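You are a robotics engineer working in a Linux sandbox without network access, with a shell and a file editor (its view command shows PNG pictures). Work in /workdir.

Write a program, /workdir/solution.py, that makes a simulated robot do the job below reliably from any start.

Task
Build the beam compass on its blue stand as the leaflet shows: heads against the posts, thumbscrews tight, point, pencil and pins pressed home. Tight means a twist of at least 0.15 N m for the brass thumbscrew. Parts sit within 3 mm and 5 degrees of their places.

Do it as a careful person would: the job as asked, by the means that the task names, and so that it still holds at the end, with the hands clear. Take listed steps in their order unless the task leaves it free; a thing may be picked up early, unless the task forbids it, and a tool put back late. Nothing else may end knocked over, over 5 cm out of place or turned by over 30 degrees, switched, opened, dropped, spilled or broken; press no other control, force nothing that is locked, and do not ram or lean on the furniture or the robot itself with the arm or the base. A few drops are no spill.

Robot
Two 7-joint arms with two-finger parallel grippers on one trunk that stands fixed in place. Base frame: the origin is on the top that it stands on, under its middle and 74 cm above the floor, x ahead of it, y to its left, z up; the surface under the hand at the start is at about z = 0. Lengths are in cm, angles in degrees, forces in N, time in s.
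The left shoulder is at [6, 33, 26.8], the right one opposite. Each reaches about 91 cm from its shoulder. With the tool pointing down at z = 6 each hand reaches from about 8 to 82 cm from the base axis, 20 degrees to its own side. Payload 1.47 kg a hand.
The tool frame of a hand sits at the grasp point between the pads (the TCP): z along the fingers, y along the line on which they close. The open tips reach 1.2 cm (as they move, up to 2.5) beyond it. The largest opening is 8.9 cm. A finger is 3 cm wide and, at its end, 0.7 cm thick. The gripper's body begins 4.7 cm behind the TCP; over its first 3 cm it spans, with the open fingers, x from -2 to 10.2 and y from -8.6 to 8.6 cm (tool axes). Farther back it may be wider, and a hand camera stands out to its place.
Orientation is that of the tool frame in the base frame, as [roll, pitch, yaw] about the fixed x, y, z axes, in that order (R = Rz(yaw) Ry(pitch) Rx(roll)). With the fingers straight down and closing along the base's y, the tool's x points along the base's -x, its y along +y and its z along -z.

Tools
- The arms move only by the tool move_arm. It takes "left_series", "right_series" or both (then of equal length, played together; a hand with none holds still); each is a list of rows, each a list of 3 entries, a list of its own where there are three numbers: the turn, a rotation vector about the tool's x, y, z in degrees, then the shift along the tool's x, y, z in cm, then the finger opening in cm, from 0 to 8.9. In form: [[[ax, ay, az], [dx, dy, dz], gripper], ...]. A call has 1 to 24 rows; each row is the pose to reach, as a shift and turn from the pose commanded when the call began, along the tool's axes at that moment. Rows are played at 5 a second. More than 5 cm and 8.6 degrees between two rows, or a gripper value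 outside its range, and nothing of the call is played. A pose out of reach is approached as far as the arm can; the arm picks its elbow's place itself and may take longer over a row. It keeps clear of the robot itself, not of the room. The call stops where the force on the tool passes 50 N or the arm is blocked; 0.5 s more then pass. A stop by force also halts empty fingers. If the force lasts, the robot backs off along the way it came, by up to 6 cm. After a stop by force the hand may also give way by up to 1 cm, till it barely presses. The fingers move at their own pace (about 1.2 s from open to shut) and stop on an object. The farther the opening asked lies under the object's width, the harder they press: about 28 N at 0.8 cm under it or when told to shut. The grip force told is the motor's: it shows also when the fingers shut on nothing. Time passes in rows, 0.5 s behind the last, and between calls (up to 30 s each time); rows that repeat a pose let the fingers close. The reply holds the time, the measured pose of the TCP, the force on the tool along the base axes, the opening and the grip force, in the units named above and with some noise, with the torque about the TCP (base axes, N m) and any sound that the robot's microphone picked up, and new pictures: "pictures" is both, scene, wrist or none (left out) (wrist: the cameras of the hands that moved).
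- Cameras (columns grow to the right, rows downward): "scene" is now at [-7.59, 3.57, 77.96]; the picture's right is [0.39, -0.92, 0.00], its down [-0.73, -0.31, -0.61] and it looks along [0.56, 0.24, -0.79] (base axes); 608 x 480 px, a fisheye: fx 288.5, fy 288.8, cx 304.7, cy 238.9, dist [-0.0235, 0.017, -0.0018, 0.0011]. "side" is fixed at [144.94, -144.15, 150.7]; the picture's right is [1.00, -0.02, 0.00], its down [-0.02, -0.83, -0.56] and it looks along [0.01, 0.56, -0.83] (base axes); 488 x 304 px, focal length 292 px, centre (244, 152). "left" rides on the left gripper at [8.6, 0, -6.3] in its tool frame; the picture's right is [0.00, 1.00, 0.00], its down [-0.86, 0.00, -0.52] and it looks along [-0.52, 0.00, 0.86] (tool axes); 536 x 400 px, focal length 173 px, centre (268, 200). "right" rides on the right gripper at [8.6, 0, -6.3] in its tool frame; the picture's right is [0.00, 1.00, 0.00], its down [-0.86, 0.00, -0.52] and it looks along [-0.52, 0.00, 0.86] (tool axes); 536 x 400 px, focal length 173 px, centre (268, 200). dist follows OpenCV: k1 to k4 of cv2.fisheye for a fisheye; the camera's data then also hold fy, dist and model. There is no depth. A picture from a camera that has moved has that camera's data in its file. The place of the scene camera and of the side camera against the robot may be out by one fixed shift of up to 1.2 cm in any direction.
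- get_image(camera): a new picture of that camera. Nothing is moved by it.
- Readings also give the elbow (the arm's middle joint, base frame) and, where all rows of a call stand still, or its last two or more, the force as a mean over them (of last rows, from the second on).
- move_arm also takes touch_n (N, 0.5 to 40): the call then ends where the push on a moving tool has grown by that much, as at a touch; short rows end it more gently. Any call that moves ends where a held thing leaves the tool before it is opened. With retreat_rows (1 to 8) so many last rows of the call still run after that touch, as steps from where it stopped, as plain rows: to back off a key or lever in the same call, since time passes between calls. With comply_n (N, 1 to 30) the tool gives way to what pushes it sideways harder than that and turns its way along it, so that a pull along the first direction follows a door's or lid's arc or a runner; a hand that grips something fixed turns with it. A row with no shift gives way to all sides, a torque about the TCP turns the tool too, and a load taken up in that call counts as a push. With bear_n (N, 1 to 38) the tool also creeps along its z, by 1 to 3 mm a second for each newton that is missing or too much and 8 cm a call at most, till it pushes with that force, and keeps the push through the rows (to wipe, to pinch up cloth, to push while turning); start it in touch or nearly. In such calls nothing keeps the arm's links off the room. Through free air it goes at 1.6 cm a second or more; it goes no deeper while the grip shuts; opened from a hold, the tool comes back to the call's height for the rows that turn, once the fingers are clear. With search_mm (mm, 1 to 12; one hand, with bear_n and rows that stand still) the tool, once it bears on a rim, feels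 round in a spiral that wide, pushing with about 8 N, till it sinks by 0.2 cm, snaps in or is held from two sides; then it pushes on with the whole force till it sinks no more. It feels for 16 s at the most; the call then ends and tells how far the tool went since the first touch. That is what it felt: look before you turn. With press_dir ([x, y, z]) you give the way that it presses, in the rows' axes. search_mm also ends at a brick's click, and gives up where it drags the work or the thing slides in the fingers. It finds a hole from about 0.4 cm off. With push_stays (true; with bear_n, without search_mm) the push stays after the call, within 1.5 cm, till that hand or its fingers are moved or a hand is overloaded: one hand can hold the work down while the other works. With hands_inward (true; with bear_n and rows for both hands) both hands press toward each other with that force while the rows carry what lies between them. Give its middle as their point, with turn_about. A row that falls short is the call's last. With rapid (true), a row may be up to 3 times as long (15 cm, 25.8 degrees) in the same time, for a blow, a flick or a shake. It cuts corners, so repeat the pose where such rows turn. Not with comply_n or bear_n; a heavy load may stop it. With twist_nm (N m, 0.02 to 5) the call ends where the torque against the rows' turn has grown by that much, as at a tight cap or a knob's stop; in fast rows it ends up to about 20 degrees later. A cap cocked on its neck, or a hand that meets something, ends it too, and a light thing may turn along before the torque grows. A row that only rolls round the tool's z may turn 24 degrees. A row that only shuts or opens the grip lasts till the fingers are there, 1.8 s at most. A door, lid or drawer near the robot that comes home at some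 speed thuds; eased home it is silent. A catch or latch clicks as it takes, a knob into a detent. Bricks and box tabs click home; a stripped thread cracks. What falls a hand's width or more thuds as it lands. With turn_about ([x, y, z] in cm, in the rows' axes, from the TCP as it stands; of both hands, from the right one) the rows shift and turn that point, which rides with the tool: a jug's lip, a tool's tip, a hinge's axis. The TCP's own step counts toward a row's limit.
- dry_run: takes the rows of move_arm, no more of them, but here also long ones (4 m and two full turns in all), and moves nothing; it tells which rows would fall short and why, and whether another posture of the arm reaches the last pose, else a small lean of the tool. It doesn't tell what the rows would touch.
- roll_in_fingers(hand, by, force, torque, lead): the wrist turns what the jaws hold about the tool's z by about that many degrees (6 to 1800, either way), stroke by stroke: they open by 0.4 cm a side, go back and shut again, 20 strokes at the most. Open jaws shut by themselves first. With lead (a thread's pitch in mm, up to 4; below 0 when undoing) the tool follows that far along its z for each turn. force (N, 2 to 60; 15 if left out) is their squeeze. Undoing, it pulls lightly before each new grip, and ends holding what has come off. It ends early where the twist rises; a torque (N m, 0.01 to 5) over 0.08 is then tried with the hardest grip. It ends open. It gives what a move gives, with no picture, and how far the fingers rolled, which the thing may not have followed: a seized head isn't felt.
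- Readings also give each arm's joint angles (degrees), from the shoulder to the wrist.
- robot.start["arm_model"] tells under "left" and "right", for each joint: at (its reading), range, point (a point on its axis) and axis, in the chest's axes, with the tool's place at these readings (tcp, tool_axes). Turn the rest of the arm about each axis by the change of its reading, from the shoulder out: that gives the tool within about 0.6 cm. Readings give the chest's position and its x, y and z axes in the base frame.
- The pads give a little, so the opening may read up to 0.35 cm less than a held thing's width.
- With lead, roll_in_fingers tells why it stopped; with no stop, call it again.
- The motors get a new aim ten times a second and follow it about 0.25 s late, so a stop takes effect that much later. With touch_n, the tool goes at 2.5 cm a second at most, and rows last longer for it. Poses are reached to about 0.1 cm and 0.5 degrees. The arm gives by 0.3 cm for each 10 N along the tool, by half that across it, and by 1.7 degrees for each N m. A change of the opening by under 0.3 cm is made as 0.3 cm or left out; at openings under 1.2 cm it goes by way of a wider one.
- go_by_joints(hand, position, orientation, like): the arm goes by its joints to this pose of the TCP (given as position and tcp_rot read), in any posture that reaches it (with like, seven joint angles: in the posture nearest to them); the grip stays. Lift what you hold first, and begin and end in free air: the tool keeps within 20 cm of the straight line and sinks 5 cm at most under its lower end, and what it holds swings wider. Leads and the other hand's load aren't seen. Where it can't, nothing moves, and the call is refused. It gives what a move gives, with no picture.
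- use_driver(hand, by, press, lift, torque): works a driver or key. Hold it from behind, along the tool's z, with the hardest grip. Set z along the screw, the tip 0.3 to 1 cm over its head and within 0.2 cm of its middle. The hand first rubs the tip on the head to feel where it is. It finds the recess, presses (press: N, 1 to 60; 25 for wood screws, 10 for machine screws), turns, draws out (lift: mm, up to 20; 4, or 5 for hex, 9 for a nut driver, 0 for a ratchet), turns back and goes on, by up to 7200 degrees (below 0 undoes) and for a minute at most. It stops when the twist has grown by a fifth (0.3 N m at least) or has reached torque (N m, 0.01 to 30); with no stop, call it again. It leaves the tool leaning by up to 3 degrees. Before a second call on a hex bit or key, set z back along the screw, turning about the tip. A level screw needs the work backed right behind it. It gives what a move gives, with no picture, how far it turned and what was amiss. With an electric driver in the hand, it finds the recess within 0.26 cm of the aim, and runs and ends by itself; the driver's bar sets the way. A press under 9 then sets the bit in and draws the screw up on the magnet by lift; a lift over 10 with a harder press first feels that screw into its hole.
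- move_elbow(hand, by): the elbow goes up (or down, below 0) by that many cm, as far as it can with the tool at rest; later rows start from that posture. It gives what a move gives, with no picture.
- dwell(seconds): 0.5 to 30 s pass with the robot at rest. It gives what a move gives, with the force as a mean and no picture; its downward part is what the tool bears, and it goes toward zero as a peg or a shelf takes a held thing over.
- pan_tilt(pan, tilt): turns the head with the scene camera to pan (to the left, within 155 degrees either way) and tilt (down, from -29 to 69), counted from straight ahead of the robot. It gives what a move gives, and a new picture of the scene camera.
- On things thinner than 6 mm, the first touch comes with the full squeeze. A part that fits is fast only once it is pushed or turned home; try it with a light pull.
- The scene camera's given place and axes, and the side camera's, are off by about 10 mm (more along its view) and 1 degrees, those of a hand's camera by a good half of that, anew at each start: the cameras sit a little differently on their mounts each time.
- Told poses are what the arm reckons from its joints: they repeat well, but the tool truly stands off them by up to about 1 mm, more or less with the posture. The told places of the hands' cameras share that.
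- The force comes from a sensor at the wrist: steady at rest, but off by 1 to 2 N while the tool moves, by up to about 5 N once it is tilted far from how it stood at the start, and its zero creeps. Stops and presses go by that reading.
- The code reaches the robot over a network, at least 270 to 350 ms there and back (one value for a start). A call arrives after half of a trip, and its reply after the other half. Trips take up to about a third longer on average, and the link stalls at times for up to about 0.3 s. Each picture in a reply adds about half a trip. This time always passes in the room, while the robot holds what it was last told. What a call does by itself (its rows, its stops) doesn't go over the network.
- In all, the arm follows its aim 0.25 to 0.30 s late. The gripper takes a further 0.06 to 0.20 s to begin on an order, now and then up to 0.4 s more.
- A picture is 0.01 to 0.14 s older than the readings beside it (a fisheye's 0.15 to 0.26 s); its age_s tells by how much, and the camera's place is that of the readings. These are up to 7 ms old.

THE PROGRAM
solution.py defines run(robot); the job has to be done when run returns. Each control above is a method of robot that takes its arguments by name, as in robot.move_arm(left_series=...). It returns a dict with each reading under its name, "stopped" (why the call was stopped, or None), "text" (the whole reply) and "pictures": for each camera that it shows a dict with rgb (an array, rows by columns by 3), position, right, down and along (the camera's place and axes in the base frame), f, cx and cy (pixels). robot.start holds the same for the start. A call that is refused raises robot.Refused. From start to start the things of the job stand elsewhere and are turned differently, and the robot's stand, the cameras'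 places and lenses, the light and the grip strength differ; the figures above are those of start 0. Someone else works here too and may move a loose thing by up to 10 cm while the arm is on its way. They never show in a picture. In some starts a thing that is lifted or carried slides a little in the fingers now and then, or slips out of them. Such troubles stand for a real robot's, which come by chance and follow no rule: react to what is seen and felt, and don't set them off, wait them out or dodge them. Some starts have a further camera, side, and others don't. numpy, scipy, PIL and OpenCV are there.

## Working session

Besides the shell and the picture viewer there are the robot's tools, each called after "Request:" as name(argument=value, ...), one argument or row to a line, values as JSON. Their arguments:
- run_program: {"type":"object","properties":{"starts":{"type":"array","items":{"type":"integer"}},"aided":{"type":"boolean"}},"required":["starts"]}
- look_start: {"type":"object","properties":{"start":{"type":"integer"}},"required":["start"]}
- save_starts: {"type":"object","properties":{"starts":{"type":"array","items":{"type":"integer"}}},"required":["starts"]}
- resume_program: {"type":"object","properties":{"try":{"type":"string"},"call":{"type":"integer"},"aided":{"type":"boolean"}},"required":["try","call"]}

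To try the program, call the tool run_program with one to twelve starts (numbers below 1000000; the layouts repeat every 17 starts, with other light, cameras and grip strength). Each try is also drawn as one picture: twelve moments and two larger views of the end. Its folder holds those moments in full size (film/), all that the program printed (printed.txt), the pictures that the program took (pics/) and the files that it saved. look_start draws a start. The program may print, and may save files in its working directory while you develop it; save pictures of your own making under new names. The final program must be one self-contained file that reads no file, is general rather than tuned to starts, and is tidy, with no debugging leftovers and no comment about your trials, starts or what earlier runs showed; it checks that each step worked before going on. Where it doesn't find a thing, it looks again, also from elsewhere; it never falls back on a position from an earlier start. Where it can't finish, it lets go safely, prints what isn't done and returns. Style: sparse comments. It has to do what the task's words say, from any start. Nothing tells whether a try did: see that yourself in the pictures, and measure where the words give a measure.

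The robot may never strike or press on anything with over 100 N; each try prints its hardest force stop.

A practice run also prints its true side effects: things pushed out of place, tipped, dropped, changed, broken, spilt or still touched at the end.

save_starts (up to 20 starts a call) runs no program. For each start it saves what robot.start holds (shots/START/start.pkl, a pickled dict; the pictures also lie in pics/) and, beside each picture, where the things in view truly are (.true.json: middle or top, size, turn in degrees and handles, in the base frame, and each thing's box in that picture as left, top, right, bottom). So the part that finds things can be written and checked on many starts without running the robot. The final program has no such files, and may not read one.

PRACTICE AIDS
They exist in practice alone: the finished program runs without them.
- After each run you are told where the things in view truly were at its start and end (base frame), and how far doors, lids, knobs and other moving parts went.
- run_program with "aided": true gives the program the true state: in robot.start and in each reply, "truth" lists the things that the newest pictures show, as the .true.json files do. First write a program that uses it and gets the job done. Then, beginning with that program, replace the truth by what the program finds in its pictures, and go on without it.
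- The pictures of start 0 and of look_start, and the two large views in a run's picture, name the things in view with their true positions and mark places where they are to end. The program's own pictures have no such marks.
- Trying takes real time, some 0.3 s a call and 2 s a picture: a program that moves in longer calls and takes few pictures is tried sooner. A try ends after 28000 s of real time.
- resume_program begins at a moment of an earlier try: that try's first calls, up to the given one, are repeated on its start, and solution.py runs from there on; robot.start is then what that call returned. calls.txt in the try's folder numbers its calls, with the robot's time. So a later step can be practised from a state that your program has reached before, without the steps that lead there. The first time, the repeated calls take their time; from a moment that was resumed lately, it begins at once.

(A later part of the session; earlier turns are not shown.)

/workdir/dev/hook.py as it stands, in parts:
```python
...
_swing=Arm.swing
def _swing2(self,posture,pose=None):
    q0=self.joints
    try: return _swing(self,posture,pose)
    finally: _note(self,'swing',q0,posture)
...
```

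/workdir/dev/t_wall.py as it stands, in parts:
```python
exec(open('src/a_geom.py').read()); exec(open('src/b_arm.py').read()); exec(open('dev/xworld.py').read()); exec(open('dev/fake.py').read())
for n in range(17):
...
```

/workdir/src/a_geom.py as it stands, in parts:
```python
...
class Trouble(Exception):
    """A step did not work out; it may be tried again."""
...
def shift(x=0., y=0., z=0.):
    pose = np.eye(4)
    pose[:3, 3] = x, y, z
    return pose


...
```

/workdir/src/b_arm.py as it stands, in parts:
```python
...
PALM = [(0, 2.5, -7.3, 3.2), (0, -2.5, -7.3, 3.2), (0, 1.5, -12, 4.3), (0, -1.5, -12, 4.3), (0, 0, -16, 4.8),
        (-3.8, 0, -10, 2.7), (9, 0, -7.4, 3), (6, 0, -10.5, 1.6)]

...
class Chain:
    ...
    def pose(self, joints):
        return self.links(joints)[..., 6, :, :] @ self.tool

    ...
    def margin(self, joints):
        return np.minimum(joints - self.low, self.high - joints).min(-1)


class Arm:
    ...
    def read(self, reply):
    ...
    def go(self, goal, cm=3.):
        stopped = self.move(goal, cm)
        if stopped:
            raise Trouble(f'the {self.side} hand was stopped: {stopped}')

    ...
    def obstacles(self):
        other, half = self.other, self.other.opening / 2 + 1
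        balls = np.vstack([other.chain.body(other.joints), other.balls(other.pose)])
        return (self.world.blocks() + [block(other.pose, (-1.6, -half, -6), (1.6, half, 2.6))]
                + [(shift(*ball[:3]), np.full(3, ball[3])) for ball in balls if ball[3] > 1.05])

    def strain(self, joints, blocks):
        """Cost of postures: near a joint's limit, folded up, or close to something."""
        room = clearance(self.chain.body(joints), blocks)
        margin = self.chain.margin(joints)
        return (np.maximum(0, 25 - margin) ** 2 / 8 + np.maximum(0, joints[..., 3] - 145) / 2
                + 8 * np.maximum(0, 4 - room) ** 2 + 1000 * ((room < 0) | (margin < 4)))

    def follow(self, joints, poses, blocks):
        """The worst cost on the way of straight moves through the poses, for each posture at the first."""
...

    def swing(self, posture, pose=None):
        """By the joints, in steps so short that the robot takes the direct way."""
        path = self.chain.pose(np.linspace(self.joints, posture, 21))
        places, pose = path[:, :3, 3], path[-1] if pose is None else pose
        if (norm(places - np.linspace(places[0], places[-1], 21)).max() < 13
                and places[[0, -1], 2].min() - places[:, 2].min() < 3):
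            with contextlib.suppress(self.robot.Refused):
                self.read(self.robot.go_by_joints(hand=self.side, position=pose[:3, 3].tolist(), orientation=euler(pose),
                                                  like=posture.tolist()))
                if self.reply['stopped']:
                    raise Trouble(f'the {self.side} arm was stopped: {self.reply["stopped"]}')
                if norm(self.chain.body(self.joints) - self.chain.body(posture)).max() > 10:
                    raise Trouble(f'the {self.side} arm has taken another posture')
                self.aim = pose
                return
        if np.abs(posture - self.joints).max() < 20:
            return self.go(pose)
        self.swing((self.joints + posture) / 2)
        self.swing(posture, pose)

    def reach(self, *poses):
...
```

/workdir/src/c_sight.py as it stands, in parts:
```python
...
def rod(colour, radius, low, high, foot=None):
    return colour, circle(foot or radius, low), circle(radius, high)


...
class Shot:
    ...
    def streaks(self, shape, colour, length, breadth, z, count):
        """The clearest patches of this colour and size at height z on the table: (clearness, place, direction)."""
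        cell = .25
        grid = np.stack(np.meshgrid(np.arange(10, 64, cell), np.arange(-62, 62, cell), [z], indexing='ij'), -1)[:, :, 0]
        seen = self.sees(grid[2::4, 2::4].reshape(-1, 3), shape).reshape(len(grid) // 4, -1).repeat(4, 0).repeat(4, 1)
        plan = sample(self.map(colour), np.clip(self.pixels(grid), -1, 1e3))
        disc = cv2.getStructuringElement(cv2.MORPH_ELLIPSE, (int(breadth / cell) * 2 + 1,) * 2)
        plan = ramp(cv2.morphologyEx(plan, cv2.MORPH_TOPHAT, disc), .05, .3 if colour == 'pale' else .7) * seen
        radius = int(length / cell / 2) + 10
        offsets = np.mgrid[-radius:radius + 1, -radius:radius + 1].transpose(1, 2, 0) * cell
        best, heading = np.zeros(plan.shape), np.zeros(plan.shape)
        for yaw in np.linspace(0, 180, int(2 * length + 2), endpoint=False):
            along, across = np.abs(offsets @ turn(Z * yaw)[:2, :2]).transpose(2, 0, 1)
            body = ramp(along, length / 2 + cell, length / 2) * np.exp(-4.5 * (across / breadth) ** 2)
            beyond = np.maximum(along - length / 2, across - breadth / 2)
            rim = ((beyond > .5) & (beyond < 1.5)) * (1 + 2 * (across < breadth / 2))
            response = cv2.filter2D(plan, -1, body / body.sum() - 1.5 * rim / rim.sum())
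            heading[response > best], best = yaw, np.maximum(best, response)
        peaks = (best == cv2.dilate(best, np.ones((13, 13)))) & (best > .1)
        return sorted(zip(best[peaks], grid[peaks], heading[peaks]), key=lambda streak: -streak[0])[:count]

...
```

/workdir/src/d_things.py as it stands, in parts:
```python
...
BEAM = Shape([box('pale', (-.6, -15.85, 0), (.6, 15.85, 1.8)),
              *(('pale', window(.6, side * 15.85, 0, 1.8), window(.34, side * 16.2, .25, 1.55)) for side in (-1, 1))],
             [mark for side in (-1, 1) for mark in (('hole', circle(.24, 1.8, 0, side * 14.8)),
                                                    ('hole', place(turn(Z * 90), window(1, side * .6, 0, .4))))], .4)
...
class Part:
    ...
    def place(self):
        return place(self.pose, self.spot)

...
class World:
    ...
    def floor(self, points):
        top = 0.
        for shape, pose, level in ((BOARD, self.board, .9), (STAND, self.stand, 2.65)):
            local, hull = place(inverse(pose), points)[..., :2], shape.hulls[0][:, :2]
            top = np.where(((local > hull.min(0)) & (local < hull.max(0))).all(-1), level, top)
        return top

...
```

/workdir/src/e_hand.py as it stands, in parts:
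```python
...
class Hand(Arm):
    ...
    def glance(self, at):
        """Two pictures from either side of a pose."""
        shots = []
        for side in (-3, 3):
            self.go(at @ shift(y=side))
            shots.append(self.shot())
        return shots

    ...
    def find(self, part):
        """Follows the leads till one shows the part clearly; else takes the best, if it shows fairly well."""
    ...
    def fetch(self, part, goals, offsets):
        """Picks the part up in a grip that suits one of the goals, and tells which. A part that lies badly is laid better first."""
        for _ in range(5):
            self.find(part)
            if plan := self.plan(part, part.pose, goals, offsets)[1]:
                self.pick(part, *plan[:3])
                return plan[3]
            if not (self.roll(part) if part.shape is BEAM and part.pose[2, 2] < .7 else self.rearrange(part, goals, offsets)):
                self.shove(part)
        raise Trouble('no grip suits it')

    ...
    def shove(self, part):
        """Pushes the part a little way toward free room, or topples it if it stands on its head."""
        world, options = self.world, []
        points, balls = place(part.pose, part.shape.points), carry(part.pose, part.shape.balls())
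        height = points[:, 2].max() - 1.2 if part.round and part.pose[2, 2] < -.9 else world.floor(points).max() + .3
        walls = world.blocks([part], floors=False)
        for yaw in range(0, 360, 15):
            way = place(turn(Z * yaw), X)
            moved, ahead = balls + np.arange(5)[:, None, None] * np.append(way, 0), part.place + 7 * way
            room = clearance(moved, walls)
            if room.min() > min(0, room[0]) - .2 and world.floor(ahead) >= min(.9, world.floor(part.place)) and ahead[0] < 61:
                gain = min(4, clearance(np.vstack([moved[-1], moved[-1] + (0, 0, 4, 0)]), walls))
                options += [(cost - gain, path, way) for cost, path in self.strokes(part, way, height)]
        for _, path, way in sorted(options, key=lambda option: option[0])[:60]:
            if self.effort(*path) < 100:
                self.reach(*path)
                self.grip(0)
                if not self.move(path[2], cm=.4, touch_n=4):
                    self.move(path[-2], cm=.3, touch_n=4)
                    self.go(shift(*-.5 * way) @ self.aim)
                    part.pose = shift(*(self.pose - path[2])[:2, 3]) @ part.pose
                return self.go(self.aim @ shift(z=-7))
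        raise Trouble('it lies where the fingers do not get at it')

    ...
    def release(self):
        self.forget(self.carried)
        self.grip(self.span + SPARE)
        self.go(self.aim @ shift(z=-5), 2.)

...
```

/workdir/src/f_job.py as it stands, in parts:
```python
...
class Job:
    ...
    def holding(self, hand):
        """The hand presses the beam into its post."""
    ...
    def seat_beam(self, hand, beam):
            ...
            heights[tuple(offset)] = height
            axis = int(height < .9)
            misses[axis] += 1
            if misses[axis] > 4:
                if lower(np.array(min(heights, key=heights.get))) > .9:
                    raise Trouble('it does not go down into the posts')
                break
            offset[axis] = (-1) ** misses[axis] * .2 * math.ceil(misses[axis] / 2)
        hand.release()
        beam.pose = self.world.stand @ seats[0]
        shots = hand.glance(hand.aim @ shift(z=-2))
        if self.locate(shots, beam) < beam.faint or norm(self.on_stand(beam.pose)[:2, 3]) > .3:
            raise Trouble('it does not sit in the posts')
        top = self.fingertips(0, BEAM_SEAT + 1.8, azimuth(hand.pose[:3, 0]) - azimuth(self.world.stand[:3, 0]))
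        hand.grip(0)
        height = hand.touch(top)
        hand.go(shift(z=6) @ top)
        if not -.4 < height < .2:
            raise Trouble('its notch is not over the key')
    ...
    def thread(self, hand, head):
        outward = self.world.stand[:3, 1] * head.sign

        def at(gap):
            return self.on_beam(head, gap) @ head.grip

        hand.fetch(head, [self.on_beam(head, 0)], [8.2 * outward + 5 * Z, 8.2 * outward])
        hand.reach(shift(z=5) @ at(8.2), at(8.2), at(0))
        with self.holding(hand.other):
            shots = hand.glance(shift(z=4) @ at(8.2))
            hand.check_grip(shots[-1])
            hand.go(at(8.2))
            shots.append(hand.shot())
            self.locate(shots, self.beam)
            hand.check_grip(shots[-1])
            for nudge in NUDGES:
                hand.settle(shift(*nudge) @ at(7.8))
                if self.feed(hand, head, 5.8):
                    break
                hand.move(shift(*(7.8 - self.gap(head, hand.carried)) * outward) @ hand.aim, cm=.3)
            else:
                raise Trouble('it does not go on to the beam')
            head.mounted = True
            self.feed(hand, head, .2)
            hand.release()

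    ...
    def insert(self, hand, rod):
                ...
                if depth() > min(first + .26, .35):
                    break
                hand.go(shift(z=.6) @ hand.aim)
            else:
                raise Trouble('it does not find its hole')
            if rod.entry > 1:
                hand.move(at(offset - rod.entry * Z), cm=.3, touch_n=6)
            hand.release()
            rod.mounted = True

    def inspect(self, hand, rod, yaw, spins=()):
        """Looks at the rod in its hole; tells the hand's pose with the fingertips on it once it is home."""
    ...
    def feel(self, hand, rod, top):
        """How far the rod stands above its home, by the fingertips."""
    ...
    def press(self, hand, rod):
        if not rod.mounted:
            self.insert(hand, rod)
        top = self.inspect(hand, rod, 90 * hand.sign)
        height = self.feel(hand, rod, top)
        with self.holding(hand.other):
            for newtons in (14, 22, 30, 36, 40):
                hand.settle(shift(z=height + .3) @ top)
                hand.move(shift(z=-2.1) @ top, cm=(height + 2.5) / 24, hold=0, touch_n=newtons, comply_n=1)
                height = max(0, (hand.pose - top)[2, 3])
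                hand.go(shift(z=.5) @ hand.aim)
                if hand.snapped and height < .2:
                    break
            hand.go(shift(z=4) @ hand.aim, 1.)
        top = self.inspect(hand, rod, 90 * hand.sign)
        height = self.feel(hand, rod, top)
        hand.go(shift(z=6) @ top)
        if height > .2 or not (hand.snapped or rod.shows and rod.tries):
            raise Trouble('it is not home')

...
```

```bash
cd /workdir && python3 - <<'E'
def sub(f,*pairs):
    s=open(f).read()
    for a,b in pairs:
        assert s.count(a)==1,(f,a,s.count(a)); s=s.replace(a,b)
    open(f,'w').write(s)
sub('src/b_arm.py',
("        (-3.8, 0, -10, 2.7), (9, 0, -7.4, 3), (6, 0, -10.5, 1.6)]","        (3, 2.8, -6.8, 2.2), (3, -2.8, -6.8, 2.2), (-3.8, 0, -10, 2.7), (9, 0, -7.4, 3), (6, 0, -10.5, 1.6)]"),
("""        margin = self.chain.margin(joints)
        return (np.maximum(0, 25 - margin) ** 2 / 8 + np.maximum(0, joints[..., 3] - 145) / 2
""","""        margin, elbow = self.chain.margin(joints), joints[..., 3]
        return (np.maximum(0, 25 - margin) ** 2 / 8 + np.maximum(0, elbow - 145) / 2 + 4 * np.maximum(0, elbow - 164) ** 2
"""),
("    def swing(self, posture, pose=None):","    def swing(self, posture, pose=None, splits=5):"),
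("""        self.swing((self.joints + posture) / 2)
        self.swing(posture, pose)
""","""        if not splits:
            raise Trouble(f'the {self.side} arm does not get into its posture')
        self.swing((self.joints + posture) / 2, None, splits - 1)
        self.swing(posture, pose, splits - 1)
"""))
sub('dev/hook.py',("def _swing2(self,posture,pose=None):","def _swing2(self,posture,pose=None,splits=5):"),("return _swing(self,posture,pose)","return _swing(self,posture,pose,splits)"))
sub('src/c_sight.py',("np.arange(10, 64, cell)","np.arange(20, 64, cell)"))
sub('src/e_hand.py',
('''        """Two pictures from either side of a pose."""
        shots = []
        for side in (-3, 3):
            self.go(at @ shift(y=side))
''','''        """Two pictures from either side of a pose, where the arm gets there with ease."""
        shots = []
        for goal in (at @ shift(y=-3), at @ shift(y=3)):
            self.go(goal if self.follow(self.joints[None], (self.pose, goal), self.obstacles())[0] < 200 else at)
'''),
("""            self.find(part)
            if plan :=""","""            self.find(part)
            if part.shape is not BEAM and part.pose[2, 2] > .95 and part.place[2] > 6.5:
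                part.mounted = True
                raise Trouble('it is on the beam already')
            if plan :="""),
("""        height = points[:, 2].max() - 1.2 if part.round and part.pose[2, 2] < -.9 else world.floor(points).max() + .3
""","""        low = max(points[:, 2].min(), world.floor(part.place))
        height = points[:, 2].max() - 1.2 if part.round and part.pose[2, 2] < -.9 else low + .3
"""))
sub('src/f_job.py',
("""            hand.release()
            rod.mounted = True
""","""            rod.mounted = True
            hand.release()
"""),
("""        height = self.feel(hand, rod, top)
        with self.holding(hand.other):
            for newtons""","""        with self.holding(hand.other):
            height = self.feel(hand, rod, top)
            for newtons"""),
("""            hand.go(shift(z=4) @ hand.aim, 1.)
        top = self.inspect(hand, rod, 90 * hand.sign)
        height = self.feel(hand, rod, top)
        hand.go(shift(z=6) @ top)
""","""            rod.pose = rod.hole @ shift(z=height - rod.home)
            height = self.feel(hand, rod, top)
            hand.go(shift(z=6) @ top)
"""))
E
sed -n '/def press/,/def attempt/p' src/f_job.py; (timeout 500 python3 dev/t_plan2.py 0 1 2 3 > d/p1.txt 2>&1 &); timeout 500 python3 dev/t_plan2.py 5 8 14 12 > d/p2.txt 2>&1; sleep 3; cut -c1-60 d/p1.txt | paste - <(cut -c1-60 d/p2.txt)
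```

```text
    def press(self, hand, rod):
        if not rod.mounted:
            self.insert(hand, rod)
        top = self.inspect(hand, rod, 90 * hand.sign)
        with self.holding(hand.other):
            height = self.feel(hand, rod, top)
            for newtons in (14, 22, 30, 36, 40):
                hand.settle(shift(z=height + .3) @ top)
                hand.move(shift(z=-2.1) @ top, cm=(height + 2.5) / 24, hold=0, touch_n=newtons, comply_n=1)
                height = max(0, (hand.pose - top)[2, 3])
                hand.go(shift(z=.5) @ hand.aim)
                if hand.snapped and height < .2:
                    break
            rod.pose = rod.hole @ shift(z=height - rod.home)
            height = self.feel(hand, rod, top)
            hand.go(shift(z=6) @ top)
        if height > .2 or not (hand.snapped or rod.shows and rod.tries):
            raise Trouble('it is not home')

    def attempt(self, step, hand, part):
0 the beam               0.6s 10 (array([-180.,   -0., -111.	5 the beam               0.6s 9 (array([-180.,   -0.,  -90.]
0 the dark head          0.9s 21 (array([-180.,   -0., -137.	5 the dark head          0.9s 14 (array([-180.,   -0.,    9.
0 the red head           0.7s 25 (array([-180.,   -0.,   16.	   pick [-180.   -0.  109.] 3
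0 the right thumbscrew   1.7s 40 (array([180., -16., 124.]),	   lay [ 39.88  26.12   0.9    0.     0.   135.  ]
0 the left thumbscrew    4.0s 4 (array([-180.,   -0.,   -0.]	   rearrange True 46.4s
0 the point              3.7s 10 (array([-180.,   -0.,   -0.	5 the red head           46.4s 1000 None
0 the pencil             3.6s 4 (array([-180.,   -0.,   -0.]	5 the right thumbscrew   1.8s 40 (array([-180.,  -16.,   44.
   pick [-180.     -0.     92.86] 1.2	5 the left thumbscrew    3.9s 4 (array([-180.,   -0.,   -0.]
   lay [ 38.08 -16.08   1.48 100.84 -41.77 100.84]	5 the point              3.4s 10 (array([-180.,   -0.,   -0.
   rearrange True 21.4s	5 the pencil             3.3s 4 (array([-180.,   -0.,   -0.]
0 the right pin          21.4s 1000 None	5 the right pin          0.8s 32 (array([-180.,   -0.,   87.
0 the left pin           1.0s 30 (array([-180.,   -0.,  -29.	5 the left pin           0.9s 33 (array([180.,  -0., 106.]),
1 the beam               0.6s 9 (array([-180.,   -0.,   89.]	8 the beam               0.5s 10 (array([-180.,   -0.,  -90.
1 the dark head          0.9s 17 (array([-180.,   -0., -121.	8 the dark head          0.8s 22 (array([-180.,   -0.,  -93.
1 the red head           0.9s 21 (array([-180.,   -0.,   96.	   pick [-180.   -0.  -58.] 3
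1 the right thumbscrew   1.8s 43 (array([ 180.,  -16., -132.	   lay [ 39.88  21.12   0.9    0.     0.   135.  ]
1 the left thumbscrew    1.8s 36 (array([180., -16., 125.]),	   rearrange True 54.3s
1 the point              3.8s 10 (array([-180.,   -0.,   -0.	8 the red head           54.3s 1000 None
1 the pencil             3.7s 4 (array([-180.,   -0.,   -0.]	8 the right thumbscrew   2.0s 33 (array([-180.,  -16.,  -98.
1 the right pin          1.0s 31 (array([180.,  -0.,  95.]),	8 the left thumbscrew    2.0s 38 (array([180., -16., 166.]),
1 the left pin           1.0s 32 (array([-180.,   -0.,  -88.	8 the point              4.3s 4 (array([-180.,   -0.,   -0.]
2 the beam               0.5s 9 (array([-180.,   -0.,  -90.]	8 the pencil             3.8s 4 (array([-180.,   -0.,   -0.]
2 the dark head          0.8s 18 (array([-180.,   -0.,  110.	8 the right pin          0.8s 34 (array([ 180.,   -0., -135.
2 the red head           1.0s 40 (array([-180.,   -0.,  -88.	8 the left pin           1.0s 34 (array([-180.,   -0.,   74.
2 the right thumbscrew   1.7s 39 (array([180., -16., 164.]),	14 the beam               0.6s 10 (array([-180.,   -0., -111
2 the left thumbscrew    1.7s 37 (array([180., -16., 161.]),	14 the dark head          0.7s 22 (array([-180.,   -0.,   23
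2 the point              3.5s 10 (array([-180.,   -0.,   -0.	14 the red head           1.1s 157 (array([-180.,   -0.,   4
2 the pencil             3.4s 4 (array([-180.,   -0.,   -0.]	   pick [164.     0.   -51.54] 1
2 the right pin          0.9s 36 (array([-180.,   -0., -160.	   lay [ 36.62 -14.62   1.19  84.33 -34.93 111.91]
2 the left pin           0.9s 34 (array([ 180.,   -0., -149.	   rearrange True 41.3s
3 the beam               0.5s 9 (array([-180.,   -0.,   75.]	14 the right thumbscrew   41.3s 1000 None
3 the dark head          0.8s 21 (array([-180.,   -0., -159.	14 the left thumbscrew    2.0s 34 (array([180., -16.,  73.])
3 the red head           0.9s 36 (array([-180.,   -0.,  -14.	14 the point              3.9s 10 (array([-180.,   -0.,   -0
3 the right thumbscrew   1.7s 36 (array([-180.,  -16.,  -94.	14 the pencil             3.8s 4 (array([-180.,   -0.,   -0.
3 the left thumbscrew    1.7s 49 (array([-180.,  -16.,   16.	14 the right pin          1.1s 31 (array([-180.,   -0.,   55
3 the point              3.7s 4 (array([-180.,   -0.,   -0.]	14 the left pin           1.1s 35 (array([-180.,   -0.,  159
3 the pencil             3.7s 4 (array([-180.,   -0.,   -0.]	12 the beam               0.6s 12 (array([-180.,   -0.,   78
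3 the right pin          1.0s 30 (array([180.,  -0., -47.]),	12 the dark head          1.0s 12 (array([-180.,   -0.,  -72
3 the left pin           1.0s 33 (array([-180.,   -0.,   37.	12 the red head           0.7s 22 (array([-180.,   -0.,   -1
	12 the right thumbscrew   1.9s 38 (array([180., -16.,  -9.])
	12 the left thumbscrew    1.9s 39 (array([180., -16.,  57.])
	12 the point              4.0s 4 (array([-180.,   -0.,   -0.
	12 the pencil             3.9s 10 (array([-180.,   -0.,   -0
	12 the right pin          1.1s 28 (array([180.,  -0.,  60.])
	12 the left pin           1.1s 37 (array([ 180.,   -0., -129
```

```bash
cd /workdir && wc -l src/*.py && cat dev/build.py && cat dev/hook.py && cat dev/sab.py && ls
```

```text
  117 src/a_geom.py
  273 src/b_arm.py
  259 src/c_sight.py
  211 src/d_things.py
  319 src/e_hand.py
  380 src/f_job.py
 1559 total
import sys,glob
s=''.join(open(f).read() for f in sorted(glob.glob('/workdir/src/*.py')))
for extra in sys.argv[1:]: s+=open(f'/workdir/dev/{extra}.py').read()
open('/workdir/solution.py','w').write(s.rstrip()+'\n'); compile(s,'solution.py','exec'); print(len(s.splitlines()),'lines')


# ======== dev instrumentation
import pickle as _pickle, time as _time, sys as _sys, traceback as _tb
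np.set_printoptions(suppress=True, precision=2, linewidth=220)
_LOG=[]; _T0=_time.time(); _W={}
import builtins as _b
def _p(*a):
    with open('trace.txt','a') as f: _b.print(*a,file=f)
def print(*a):
    _b.print(*a); _p('!!',*a)
def _v6(T):
    w,d=step_to(np.eye(4),T); return np.r_[d,w]
def _state(w):
    return dict(stand=w.stand,board=w.board,leaflet=w.leaflet,parts=[(p.pose,p.grip,p.mounted) for p in w.parts])
def _who():
    return '>'.join(f.name for f in _tb.extract_stack()[:-1] if f.name not in ('run','attempt','<module>','inner','<genexpr>') and not f.name.startswith('_') and 'solution' in f.filename)
_shot=Hand.shot
def _shot2(self):
    r={}
    class R:
        def get_image(_,camera): r.update(real.get_image(camera=camera)); return r
    real=self.robot; self.robot=R()
    try: s=_shot(self)
    finally: self.robot=real
    s.n=len(_LOG); s.truth=r.get('truth'); r['time']=self.reply['time']
    pic=dict(r['pictures'][self.side]); pic['rgb']=cv2.imencode('.png',pic['rgb'])[1].tobytes()
    e=dict(tag=_who(),side=self.side,pose=self.pose.copy(),width=self.width,pic=pic,truth=r.get('truth'),camera=self.camera.copy(),world=_state(self.world),time=r['time'],joints=self.joints)
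    _LOG.append(1)
    with open('shots.pkl','ab') as f: _pickle.dump(e,f)
    _p('   shot',s.n,self.side[0],'t=%.0f'%r['time'],e['tag']); _W['last']=s
    return s
Hand.shot=_shot2
_NAMES={id(BEAM):'beam',id(RED_HEAD):'red',id(DARK_HEAD):'dark',id(SCREW):'thumbscrew',id(PIN):'stop pin',id(POINT):'steel',id(PENCIL):'pencil',id(STAND):'compass stand'}
def _err(shape,pose,shots):
    c=place(pose,shape.centre if shape is not STAND else (.5,0,4.6)); ts=[t for s in shots for t in (s.truth or []) if _NAMES.get(id(shape),'?') in t['name']]
    if not ts: return ''
    t=min(ts[::-1],key=lambda t:norm(c-t['centre'])); return 'err %s tilt %s'%(c-t['centre'],t['tilt'])
def _say(tag,shape,pose,shots):
    _p('     ',tag,_NAMES.get(id(shape)),_v6(pose),'m=%.2f'%match(shape,pose,shots),[s.n for s in shots],_err(shape,pose,shots))
_fit=fit
def fit(shape,pose,shots,doubt,*a,**k):
    r=_fit(shape,pose,shots,doubt,*a,**k); who=_sys._getframe(1).f_code.co_name
    if who in ('confirm','check_grip','locate','get_bearings','inspect') and shape not in (LEAFLET,):
        _say(who+' d=%s'%(place(r,shape.centre)-place(pose,shape.centre)),shape,r,shots)
        if k.get('camera'): _p('      camera',_v6(inverse(CAMERA)@shots[0].arm.camera))
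    return r
_sight=World.sightings
def _sight2(self,part,shots,*a,**k):
    f=_sight(self,part,shots,*a,**k)
    if f: _say('sight '+' '.join('%.2f'%v for v,_ in f[:4]),part.shape,f[0][1],shots)
    else: _p('      sight nothing',part.name)
    return f
World.sightings=_sight2
_plan=Hand.plan
def _plan2(self,part,*a):
    t=_time.time(); c,r=_plan(self,part,*a)
    if _sys._getframe(1).f_code.co_name!='<listcomp>' and (a[0] is part.pose):
        _p('   plan',_sys._getframe(1).f_code.co_name,part.name,'%.1fs cost %.0f'%(_time.time()-t,c),None if r is None else ('pick',_v6(r[0]@r[2])[:3],np.array(euler(r[0]@r[2])),'put z',(r[3]@r[2])[:3,2],'x',(r[3]@r[2])[:3,0],'grip',r[2][:3,3]))
    return c,r
Hand.plan=_plan2
_play=Arm.play
def _note(self,kind,q0,want):
    with open('moves.pkl','ab') as f: _pickle.dump((self.side,kind,_who(),self.reply['time'],q0,want,self.joints),f)
    r=clearance(self.chain.body(self.joints),self.world.blocks())
    if r<1.5 and self.world.leaflet is not None: _p('      CLOSE %.1f'%r,self.side[0],self.joints,_who()[-50:])
def _play2(self,poses,**o):
    q0=self.joints
    st=_play(self,poses,**o); _note(self,'play',q0,poses)
    if o or st:
        _p('     ',self.side[0],_sys._getframe(2).f_code.co_name,{k:v for k,v in o.items() if k!='press_dir'},'off',self.pose[:3,3]-poses[-1][:3,3],'at',self.pose[:3,3],'F',self.force,'w',self.width,*(('M',self.reply[self.side+'_moment'],'spin %.0f'%step_to(self.pose,poses[-1])[0][2]) if 'twist_nm' in o else ()),(st or '')[:0 if st and 'as much as' in st and 'twist_nm' not in o else 130],'TOUCH' if st and 'as much as' in st else '',self.reply.get('heard') or '')
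    return st
Arm.play=_play2
_swing=Arm.swing
def _swing2(self,posture,pose=None,splits=5):
    q0=self.joints
    try: return _swing(self,posture,pose,splits)
    finally: _note(self,'swing',q0,posture)
Arm.swing=_swing2
_shove=Hand.shove
def _shove2(self,part): _p('   SHOVE',part.name); return _shove(self,part)
Hand.shove=_shove2
_read=Arm.read
def _read2(self,reply):
    r=_read(self,reply)
    if 'fingers rolled' in reply: _p('      roll',reply['fingers rolled'],reply['strokes'],reply['stopped'],self.pose[:3,3],np.array(euler(self.pose)))
    if reply.get('heard'): _p('      HEARD',reply['heard'])
    return r
Arm.read=_read2
_init=Job.__init__
def _init2(self,robot):
    class R:
        def __getattr__(_,k): return getattr(robot,k)
        def go_by_joints(_,**k):
            try: return robot.go_by_joints(**k)
            except robot.Refused as e: _p('      REFUSED',k['hand'],self.hands[k['hand']].joints,np.array(k['like']),str(e)[:150]); raise
    _init(self,R())
Job.__init__=_init2
_touch=Arm.touch
def _touch2(self,*a,**k):
    r=_touch(self,*a,**k); _p('      felt %.2f'%r,_sys._getframe(1).f_code.co_name); return r
Arm.touch=_touch2
_locate=Job.locate
def _locate2(self,shots,part=None):
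    r=_locate(self,shots,part); T={t['name']:t['centre'] for s in shots for t in (s.truth or [])}
    if part and part is not self.beam:
        t=[v for k,v in T.items() if _NAMES[id(part.shape)] in k]
        _p('      gap %.2f'%self.gap(part),'true %.2f'%(abs(t[0][1]-T['compass stand'][1])-POST) if t and 'compass stand' in T else '')
    return r
Job.locate=_locate2
_attempt=Job.attempt
def _attempt2(self,step,hand,part):
    _p('== step',step.__name__,part.name if part else hand.side,'t=%.0f'%hand.reply['time'],'cpu %.0f real %.0f'%(_time.process_time(),_time.time()-_T0))
    return _attempt(self,step,hand,part)
Job.attempt=_attempt2

# ======== dev saboteur: lets parts fall, to practise recovery
_S={}
def _let_fall(h,why):
    _p('   SABOTAGE',h.part.name,why,place(h.carried,h.part.spot))
    h.grip(h.span+1.5); h.grip(0); raise Trouble('sabotage')
_pick=Hand.pick
def _pick2(self,part,*a):
    _pick(self,part,*a)
    if _S['plan'].get(part.name)=='carry':
        del _S['plan'][part.name]; r=_S['rnd']
        goal=shift(r.uniform(-2,2),-self.sign*r.uniform(0,4),r.uniform(1,4))@self.aim@turn((0,r.uniform(-35,35),r.uniform(-20,20)))
        if clearance(self.balls(goal),self.obstacles())>1: self.go(goal)
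        _let_fall(self,'carry')
Hand.pick=_pick2
_glance=Hand.glance
def _glance2(self,at):
    if self.part and _S['plan'].get(self.part.name)=='there':
        del _S['plan'][self.part.name]; r=_S['rnd']
        self.go(shift(r.uniform(-1.5,1.5),r.uniform(-1.5,1.5),0)@self.aim); _let_fall(self,'there')
    return _glance(self,at)
Hand.glance=_glance2
_init3=Job.__init__
def _init4(self,robot):
    _init3(self,robot); r=_S['rnd']=np.random.default_rng(int(abs(robot.start['left_position'][0]*1000+robot.start['pictures']['left']['rgb'].sum())))
    names=[p.name for p in self.world.parts if p.name in globals().get('_ONLY',p.name)]
    _S['plan']={n:r.choice(globals().get('_KINDS',['carry','there'])) for n in r.choice(names,globals().get('_COUNT',2),replace=False)}; print(_S['plan'])
Job.__init__=_init4
d
d2
d3
d4
dev
pics
runs
shots
solution.py
src
start0
tab.py
v
```

```bash
cd /workdir && cat src/f_job.py
```

```text
# ---------------------------------------------------------------- the job

BEAM_SEAT, HEAD_SEAT, POST = 6.7, 5.9, 10.45
TAPS = sorted((.15 * (i + j / 2) * X + .13 * j * Y for i in range(-2, 3) for j in range(-2, 3) if abs(i + j) < 3), key=norm)
NUDGES = [.15 * (x * X + z * Z) for x, z in ((0, 0), (0, 1), (0, -1), (1, 0), (-1, 0))]
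ROCKING = (2, 2, -2, -2, 2, 2, -2, -2, 0, 0)
TWIST = .22


class Job:
    def __init__(self, robot):
        self.robot, self.world = robot, World()
        left, right = (Hand(robot, side, self.world) for side in ('left', 'right'))
        left.other, right.other = right, left
        self.hands = {'left': left, 'right': right}
        self.beam, self.tight = self.world.parts[0], set()

    def survey(self, hand):
        """Wide pictures of this hand's side, in which the stand is found."""
        world, sign = self.world, hand.sign
        shots = []
        for y, distance, yaw in ((20, 33, 0), (32, 30, 90), (5, 33, 0), (15, 28, 45), (-10, 33, 0)):
            shots += hand.look([view((42, y * sign, 1), distance, yaw * sign, 15)])
            if len(shots) < 2:
                continue
            guesses = [shift(*point[:2]) @ turn(Z * (yaw + spin)) @ shift(-.5)
                       for shot in shots for _, point, yaw in shot.streaks(STAND, 'blue', 30, 9, 2.63, 1) for spin in (90, -90)]
            stands = [fit(STAND, guess, shots, (2, 2, .5, .3, .3, 3), (12, 10, 8, 6, 4, 3, 2)) for guess in guesses]
            if world.stand is not None:
                stands.append(fit(STAND, world.stand, shots, (.5, .5, .3, .3, .3, 1.5)))
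            if stands and match(STAND, stand := likeliest(STAND, stands, shots)[0], shots) > .3:
                world.move_stand(upright(stand))
                return shots
        raise Trouble('the stand is not to be seen')

    def scan(self, hand, shots):
        for part in self.world.parts:
            if part.side == hand.side and not part.mounted:
                score, pose = (self.world.sightings(part, shots) or [(0, None)])[0]
                if score > part.least:
                    part.pose = pose

    def get_bearings(self, hand, _):
        """Learns from the stand how the camera sits on the hand, and finds the things on this side."""
        world, sign = self.world, hand.sign
        hand.park()
        wide = self.survey(hand)
        if world.board is None:
            world.board = world.stand
            guesses = [world.board @ shift(-12.6, y, .9) @ turn(Y * -30) for y in range(-12, 13, 3)]
            world.leaflet = likeliest(LEAFLET, [fit(LEAFLET, guess, wide, (1, 3, .1, .1, 1, 2), (12, 8, 5, 3, 2)) for guess in guesses], wide)[0]
        views = ((4, 24, 0, 10), (6, 22, 90, -5), (3, 22, -90, 0), (9, 20, -120, 55), (5, 22, -45, -15))
        shots = wide + list(hand.look(view(place(world.stand, (.5, y * sign, 3)), distance, yaw * sign, tilt)
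                                      for y, distance, yaw, tilt in views))
        stand = world.stand
        for reaches in ((12, 10, 8, 6, 4), (3, 2, 1.5, 1, 1, 1)):
            stand = fit(STAND, stand, shots, (2, 2, .1, .05, .05, 2), reaches, camera=(1,) * 6)
        if len(shots) < 5 or match(STAND, stand, shots) < .33:
            hand.camera = CAMERA
            raise Trouble('the pictures of the stand do not agree')
        world.stand = upright(stand)
        world.board = upright(fit(BOARD, stand, wide, (.5, .5, .01, .01, .01, .3)))
        self.scan(hand, wide)

    def locate(self, shots, part=None):
        """Measures the stand and a part on it afresh, but for their known heights; tells how well the part matches."""
        stand = likeliest(STAND, [fit(STAND, self.world.stand @ shift(y=y), shots, (.5, .5, .3, .3, .3, 1.5), (6, 4, 3, 2, 1.5, 1, 1))
                                  for y in (0, -.4, .4)], shots)[0]
        if match(STAND, stand, shots) < .2:
            raise Trouble('the stand is not where it was')
        self.world.move_stand(upright(stand))
        if part:
            doubt, seat = ((.1, .3, .15, .7, .3, .3), BEAM_SEAT) if part is self.beam else ((.15, .3, .15, 1, 1, 1), HEAD_SEAT)
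            seen = fit(part.shape, shift(z=stand[2, 3]) @ part.pose, shots, doubt, axes=stand)
            part.pose = shift(z=seat - seen[2, 3]) @ seen
            return match(part.shape, seen, shots)

    def on_stand(self, pose):
        return inverse(self.world.stand) @ pose

    def fingertips(self, y, z, yaw):
        return self.world.stand @ shift(0, y, z + tip(0)) @ down(yaw)

    @contextlib.contextmanager
    def holding(self, hand):
        """The hand presses the beam into its post."""
        at = self.fingertips(6.7 * hand.sign, BEAM_SEAT + 1.8, 90 * hand.sign)
        hand.reach(shift(z=6) @ at, at)
        hand.grip(0)
        try:
            if abs(hand.touch(at)) > .4:
                raise Trouble('the beam is not felt in its post')
            hand.bear(15, [hand.aim] * 10, push_stays=True, comply_n=1)
            yield
        finally:
            hand.move(shift(z=7) @ hand.aim, 2.)
            hand.park()

    def seat_beam(self, hand, beam):
        seats = [shift(z=BEAM_SEAT) @ turn(Z * spin) for spin in (0, 180)]
        seat = self.on_stand(hand.fetch(beam, [self.world.stand @ seat for seat in seats], [5 * Z]))

        def at(offset):
            return self.world.stand @ shift(*offset) @ seat @ beam.grip

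        def lower(offset):
            hand.go(shift(z=BEAM_SEAT + 2 - hand.carried[2, 3]) @ hand.aim, 1.)
            hand.settle(at(offset + 2 * Z))
            hand.move(at(offset - .6 * Z), cm=.15, hold=0, touch_n=4, comply_n=1.5)
            hand.bear(6, [hand.aim] * 8, comply_n=1)
            return hand.carried[2, 3] - BEAM_SEAT

        hand.reach(at(5 * Z), at(0 * Z))
        shots = hand.glance(at(5 * Z))
        self.locate(shots)
        hand.check_grip(shots[-1])
        hand.go(at(3 * Z))
        offset, misses, heights = np.zeros(3), [0, 0], {}
        while (height := lower(offset)) > .2:
            heights[tuple(offset)] = height
            axis = int(height < .9)
            misses[axis] += 1
            if misses[axis] > 4:
                if lower(np.array(min(heights, key=heights.get))) > .9:
                    raise Trouble('it does not go down into the posts')
                break
            offset[axis] = (-1) ** misses[axis] * .2 * math.ceil(misses[axis] / 2)
        hand.release()
        beam.pose = self.world.stand @ seats[0]
        shots = hand.glance(hand.aim @ shift(z=-2))
        if self.locate(shots, beam) < beam.faint or norm(self.on_stand(beam.pose)[:2, 3]) > .3:
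            raise Trouble('it does not sit in the posts')
        top = self.fingertips(0, BEAM_SEAT + 1.8, azimuth(hand.pose[:3, 0]) - azimuth(self.world.stand[:3, 0]))
        hand.grip(0)
        height = hand.touch(top)
        hand.go(shift(z=6) @ top)
        if not -.4 < height < .2:
            raise Trouble('its notch is not over the key')
        beam.mounted = True

    def gap(self, head, pose=None):
        return self.on_stand(head.pose if pose is None else pose)[1, 3] * head.sign - POST

    def on_beam(self, head, gap):
        return self.beam.pose @ shift(0, (POST + gap) * head.sign - self.on_stand(self.beam.pose)[1, 3], HEAD_SEAT - BEAM_SEAT)

    def feed(self, hand, head, goal):
        """Slides the held head inward till the gap to its post is that small, rocking it where it catches; tells if it got there."""
        inward, stuck = self.world.stand[:3, 1] * -head.sign, 0
        for axis in (X, Z, Y) * 5:
            before = self.gap(head, hand.carried)
            hand.move(shift(*(before - goal + .7) * inward) @ hand.aim, cm=.15, touch_n=4, comply_n=1.5)
            if self.gap(head, hand.carried) > goal and hand.width > 5:
                bore = place(hand.carried, (0, 0, 1.7))
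                hand.bear(4, [about(bore, axis * spin) @ hand.aim for spin in ROCKING], inward)
            if hand.width < 5:
                head.mounted = True
                raise Trouble('it has slipped out of the fingers')
            gap = self.gap(head, hand.carried)
            stuck = stuck + 1 if gap > before - .15 else 0
            if gap < goal or stuck > 2:
                return gap < goal
        return False

    def thread(self, hand, head):
        outward = self.world.stand[:3, 1] * head.sign

        def at(gap):
            return self.on_beam(head, gap) @ head.grip

        hand.fetch(head, [self.on_beam(head, 0)], [8.2 * outward + 5 * Z, 8.2 * outward])
        hand.reach(shift(z=5) @ at(8.2), at(8.2), at(0))
        with self.holding(hand.other):
            shots = hand.glance(shift(z=4) @ at(8.2))
            hand.check_grip(shots[-1])
            hand.go(at(8.2))
            shots.append(hand.shot())
            self.locate(shots, self.beam)
            hand.check_grip(shots[-1])
            for nudge in NUDGES:
                hand.settle(shift(*nudge) @ at(7.8))
                if self.feed(hand, head, 5.8):
                    break
                hand.move(shift(*(7.8 - self.gap(head, hand.carried)) * outward) @ hand.aim, cm=.3)
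            else:
                raise Trouble('it does not go on to the beam')
            head.mounted = True
            self.feed(hand, head, .2)
            hand.release()

    def slide_head(self, hand, head):
        """Puts the head on the beam if it is not yet, and takes it anew till it is seen to touch its post."""
        if not head.mounted:
            self.thread(hand, head)
        grip = shift(1.25, .6 * head.sign, 2 + tip(5.3)) @ down(90 * head.sign)
        for _ in range(4):
            at = self.on_beam(head, self.gap(head)) @ grip
            above = shift(z=8.3) @ at @ shift(2.7)
            hand.reach(above, at, self.on_beam(head, 0) @ grip)
            shots = hand.glance(above)
            head.pose = likeliest(head.shape, [head.pose] + [self.on_beam(head, gap) for gap in np.arange(0, 7, .25)], shots)[0]
            if self.locate(shots, head) < head.faint:
                head.mounted = False
                raise Trouble(f'{head.name} is not on the beam')
            if self.gap(head) < .15 + .03 * head.tries:
                return
            with self.holding(hand.other):
                hand.go(shift(z=6) @ head.pose @ grip)
                hand.grasp(head, 5.3, grip)
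                self.feed(hand, head, .05)
                hand.release()
        raise Trouble(f'{head.name} does not reach its post')

    def insert(self, hand, rod):
        goals = [rod.hole @ shift(z=-rod.entry) @ turn(Z * spin) for spin in range(0, 360, 30)]
        spin = inverse(rod.hole) @ hand.fetch(rod, goals, [(rod.entry + 5) * Z]) @ shift(z=rod.entry)

        def at(offset):
            return rod.hole @ shift(*offset) @ spin @ rod.grip

        def depth():
            return -(inverse(rod.hole) @ hand.carried)[2, 3]

        hand.reach(at(5 * Z), at(-rod.entry * Z), at(-rod.entry * Z) @ shift(z=-5))
        with self.holding(hand.other):
            shots = hand.glance(at(4.5 * Z) @ shift(z=-3 * (1 + hand.pose[2, 2])))
            hand.check_grip(shots[-1])
            hand.go(at(4.5 * Z))
            hand.go(at(1.5 * Z))
            shots.append(hand.shot())
            self.locate(shots, rod.base)
            hand.check_grip(shots[-1])
            hand.snapped = False
            for offset in TAPS:
                hand.settle(at(offset + .6 * Z))
                unloaded = hand.force[2]
                stopped = hand.move(at(offset - .8 * Z), cm=.1, hold=0, touch_n=2.5)
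                if (first := depth()) < -.3:
                    raise Trouble('it has slid in the fingers')
                if stopped:
                    hand.bear(max(1, rod.push + unloaded), [hand.aim] * 8)
                if rod.shape is PIN and depth() > min(first + .12, .27):
                    hand.bear(20 + unloaded, [about(hand.carried[:3, 3], 2 * spin * Z) @ hand.aim for spin in ROCKING])
                if depth() > min(first + .26, .35):
                    break
                hand.go(shift(z=.6) @ hand.aim)
            else:
                raise Trouble('it does not find its hole')
            if rod.entry > 1:
                hand.move(at(offset - rod.entry * Z), cm=.3, touch_n=6)
            rod.mounted = True
            hand.release()

    def inspect(self, hand, rod, yaw, spins=()):
        """Looks at the rod in its hole; tells the hand's pose with the fingertips on it once it is home."""
        length = rod.shape.corners[:, 2].max()

        def top():
            x, y, _ = place(rod.pose, length * Z)
            return shift(x, y, rod.hole[2, 3] - rod.home + length + tip(0)) @ down(azimuth(self.world.stand[:3, 0]) + yaw)

        rise = max(0, (rod.pose - rod.hole)[2, 3] + rod.home - 1)
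        hand.reach(shift(z=6 + rise) @ top(), top(), *(top() @ turn(Z * spin) for spin in spins))
        shots = hand.glance(shift(z=6 + rise) @ top())
        self.locate(shots, rod.base)
        depths = -(inverse(rod.hole) @ rod.pose)[2, 3], rod.entry, rod.home
        rod.pose = likeliest(rod.shape, [fit(rod.shape, rod.hole @ shift(z=-depth), shots, (.1, .1, .3, 2, 2, .1))
                                         for depth in depths], shots)[0]
        rod.shows = match(rod.shape, rod.pose, shots) > .2
        if not rod.shows:
            rod.pose = rod.hole @ shift(z=-min(depths))
        return top()

    def feel(self, hand, rod, top):
        """How far the rod stands above its home, by the fingertips."""
        rise = max(0, (rod.pose - rod.hole)[2, 3] + rod.home)
        hand.grip(0)
        hand.go(shift(z=3 + rise) @ top)
        height = hand.touch(top, 1 + rise)
        hand.go(shift(z=height + .3) @ top)
        rod.mounted, rod.pose = height > -.4, rod.hole @ shift(z=height - rod.home)
        if not rod.mounted:
            raise Trouble('it is not in its hole')
        return height

    def wind(self, hand, top, way, strokes):
        """Turns a thumbscrew about a fixed axis, so that its head keeps its place; tells whether it came tight."""
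        start, end = (top @ turn(Z * spin * way) @ shift(z=1.05 + spin * way / 1500) for spin in (-75, 75))
        hand.grip(3.8)
        hand.go(shift(z=3) @ start)
        for _ in range(strokes):
            hand.settle(start)
            hand.grip(0)
            if hand.width < 2:
                raise Trouble('the fingers miss it')
            stopped = hand.move(end, hold=0, **({'twist_nm': TWIST} if way > 0 else {}))
            hand.grip(3.8)
            if stopped:
                break
        hand.go(shift(z=5) @ hand.aim, 2.)
        return 'twist' in str(stopped) or 'torque' in str(stopped)

    def tighten(self, hand, screw):
        head = screw.base
        if not screw.mounted:
            self.insert(hand, screw)
        top = self.inspect(hand, screw, 0, (75, -75))
        if screw.tries or not screw.shows:
            self.feel(hand, screw, top)
            hand.go(shift(z=5) @ top)
        if self.gap(head) > .2:
            if screw in self.tight:
                self.wind(hand, top, -1, 2)
                self.tight.remove(screw)
            self.slide_head(hand, head)
            screw.pose = screw.hole @ shift(z=-screw.entry)
            top = self.inspect(hand, screw, 0, (75, -75))
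        if self.wind(hand, shift(*-self.gap(head) * head.sign * self.world.stand[:3, 1]) @ top, 1, 16):
            self.tight.add(screw)
        top = self.inspect(hand, screw, 0)
        height = self.feel(hand, screw, top)
        hand.go(shift(z=6) @ top)
        if screw not in self.tight or height > .22:
            raise Trouble('it has not come tight')
        if self.gap(head) > .22 + .03 * screw.tries:
            raise Trouble(f'{head.name} has crept from its post')

    def press(self, hand, rod):
        if not rod.mounted:
            self.insert(hand, rod)
        top = self.inspect(hand, rod, 90 * hand.sign)
        with self.holding(hand.other):
            height = self.feel(hand, rod, top)
            for newtons in (14, 22, 30, 36, 40):
                hand.settle(shift(z=height + .3) @ top)
                hand.move(shift(z=-2.1) @ top, cm=(height + 2.5) / 24, hold=0, touch_n=newtons, comply_n=1)
                height = max(0, (hand.pose - top)[2, 3])
                hand.go(shift(z=.5) @ hand.aim)
                if hand.snapped and height < .2:
                    break
            rod.pose = rod.hole @ shift(z=height - rod.home)
            height = self.feel(hand, rod, top)
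            hand.go(shift(z=6) @ top)
        if height > .2 or not (hand.snapped or rod.shows and rod.tries):
            raise Trouble('it is not home')

    def attempt(self, step, hand, part):
        for tries in range(7):
            try:
                if tries:
                    hand.other.recover()
                    hand.recover()
                hand.other.park()
                if tries and part:
                    part.tries = tries
                    self.scan(hand, self.survey(hand))
                step(hand, part)
                return True
            except (Trouble, self.robot.Refused) as trouble:
                print(f'{part.name if part else "getting bearings"}: {trouble}')
        return False

    def withdraw(self):
        for hand in self.hands.values():
            for move in (hand.recover, hand.park):
                with contextlib.suppress(Trouble, self.robot.Refused):
                    move()


def run(robot):
    job = Job(robot)
    parts = job.world.parts
    steps = [job.seat_beam] + [job.slide_head] * 2 + [job.tighten] * 2 + [job.press] * 4
    done = 0
    if all(job.attempt(job.get_bearings, hand, None) for hand in job.hands.values()):
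        while done < len(parts) and job.attempt(steps[done], job.hands[parts[done].side], parts[done]):
            done += 1
    job.withdraw()
    print('Not mounted: ' + ', '.join(part.name for part in parts[done:]) if parts[done:] else 'The compass is built.')
```

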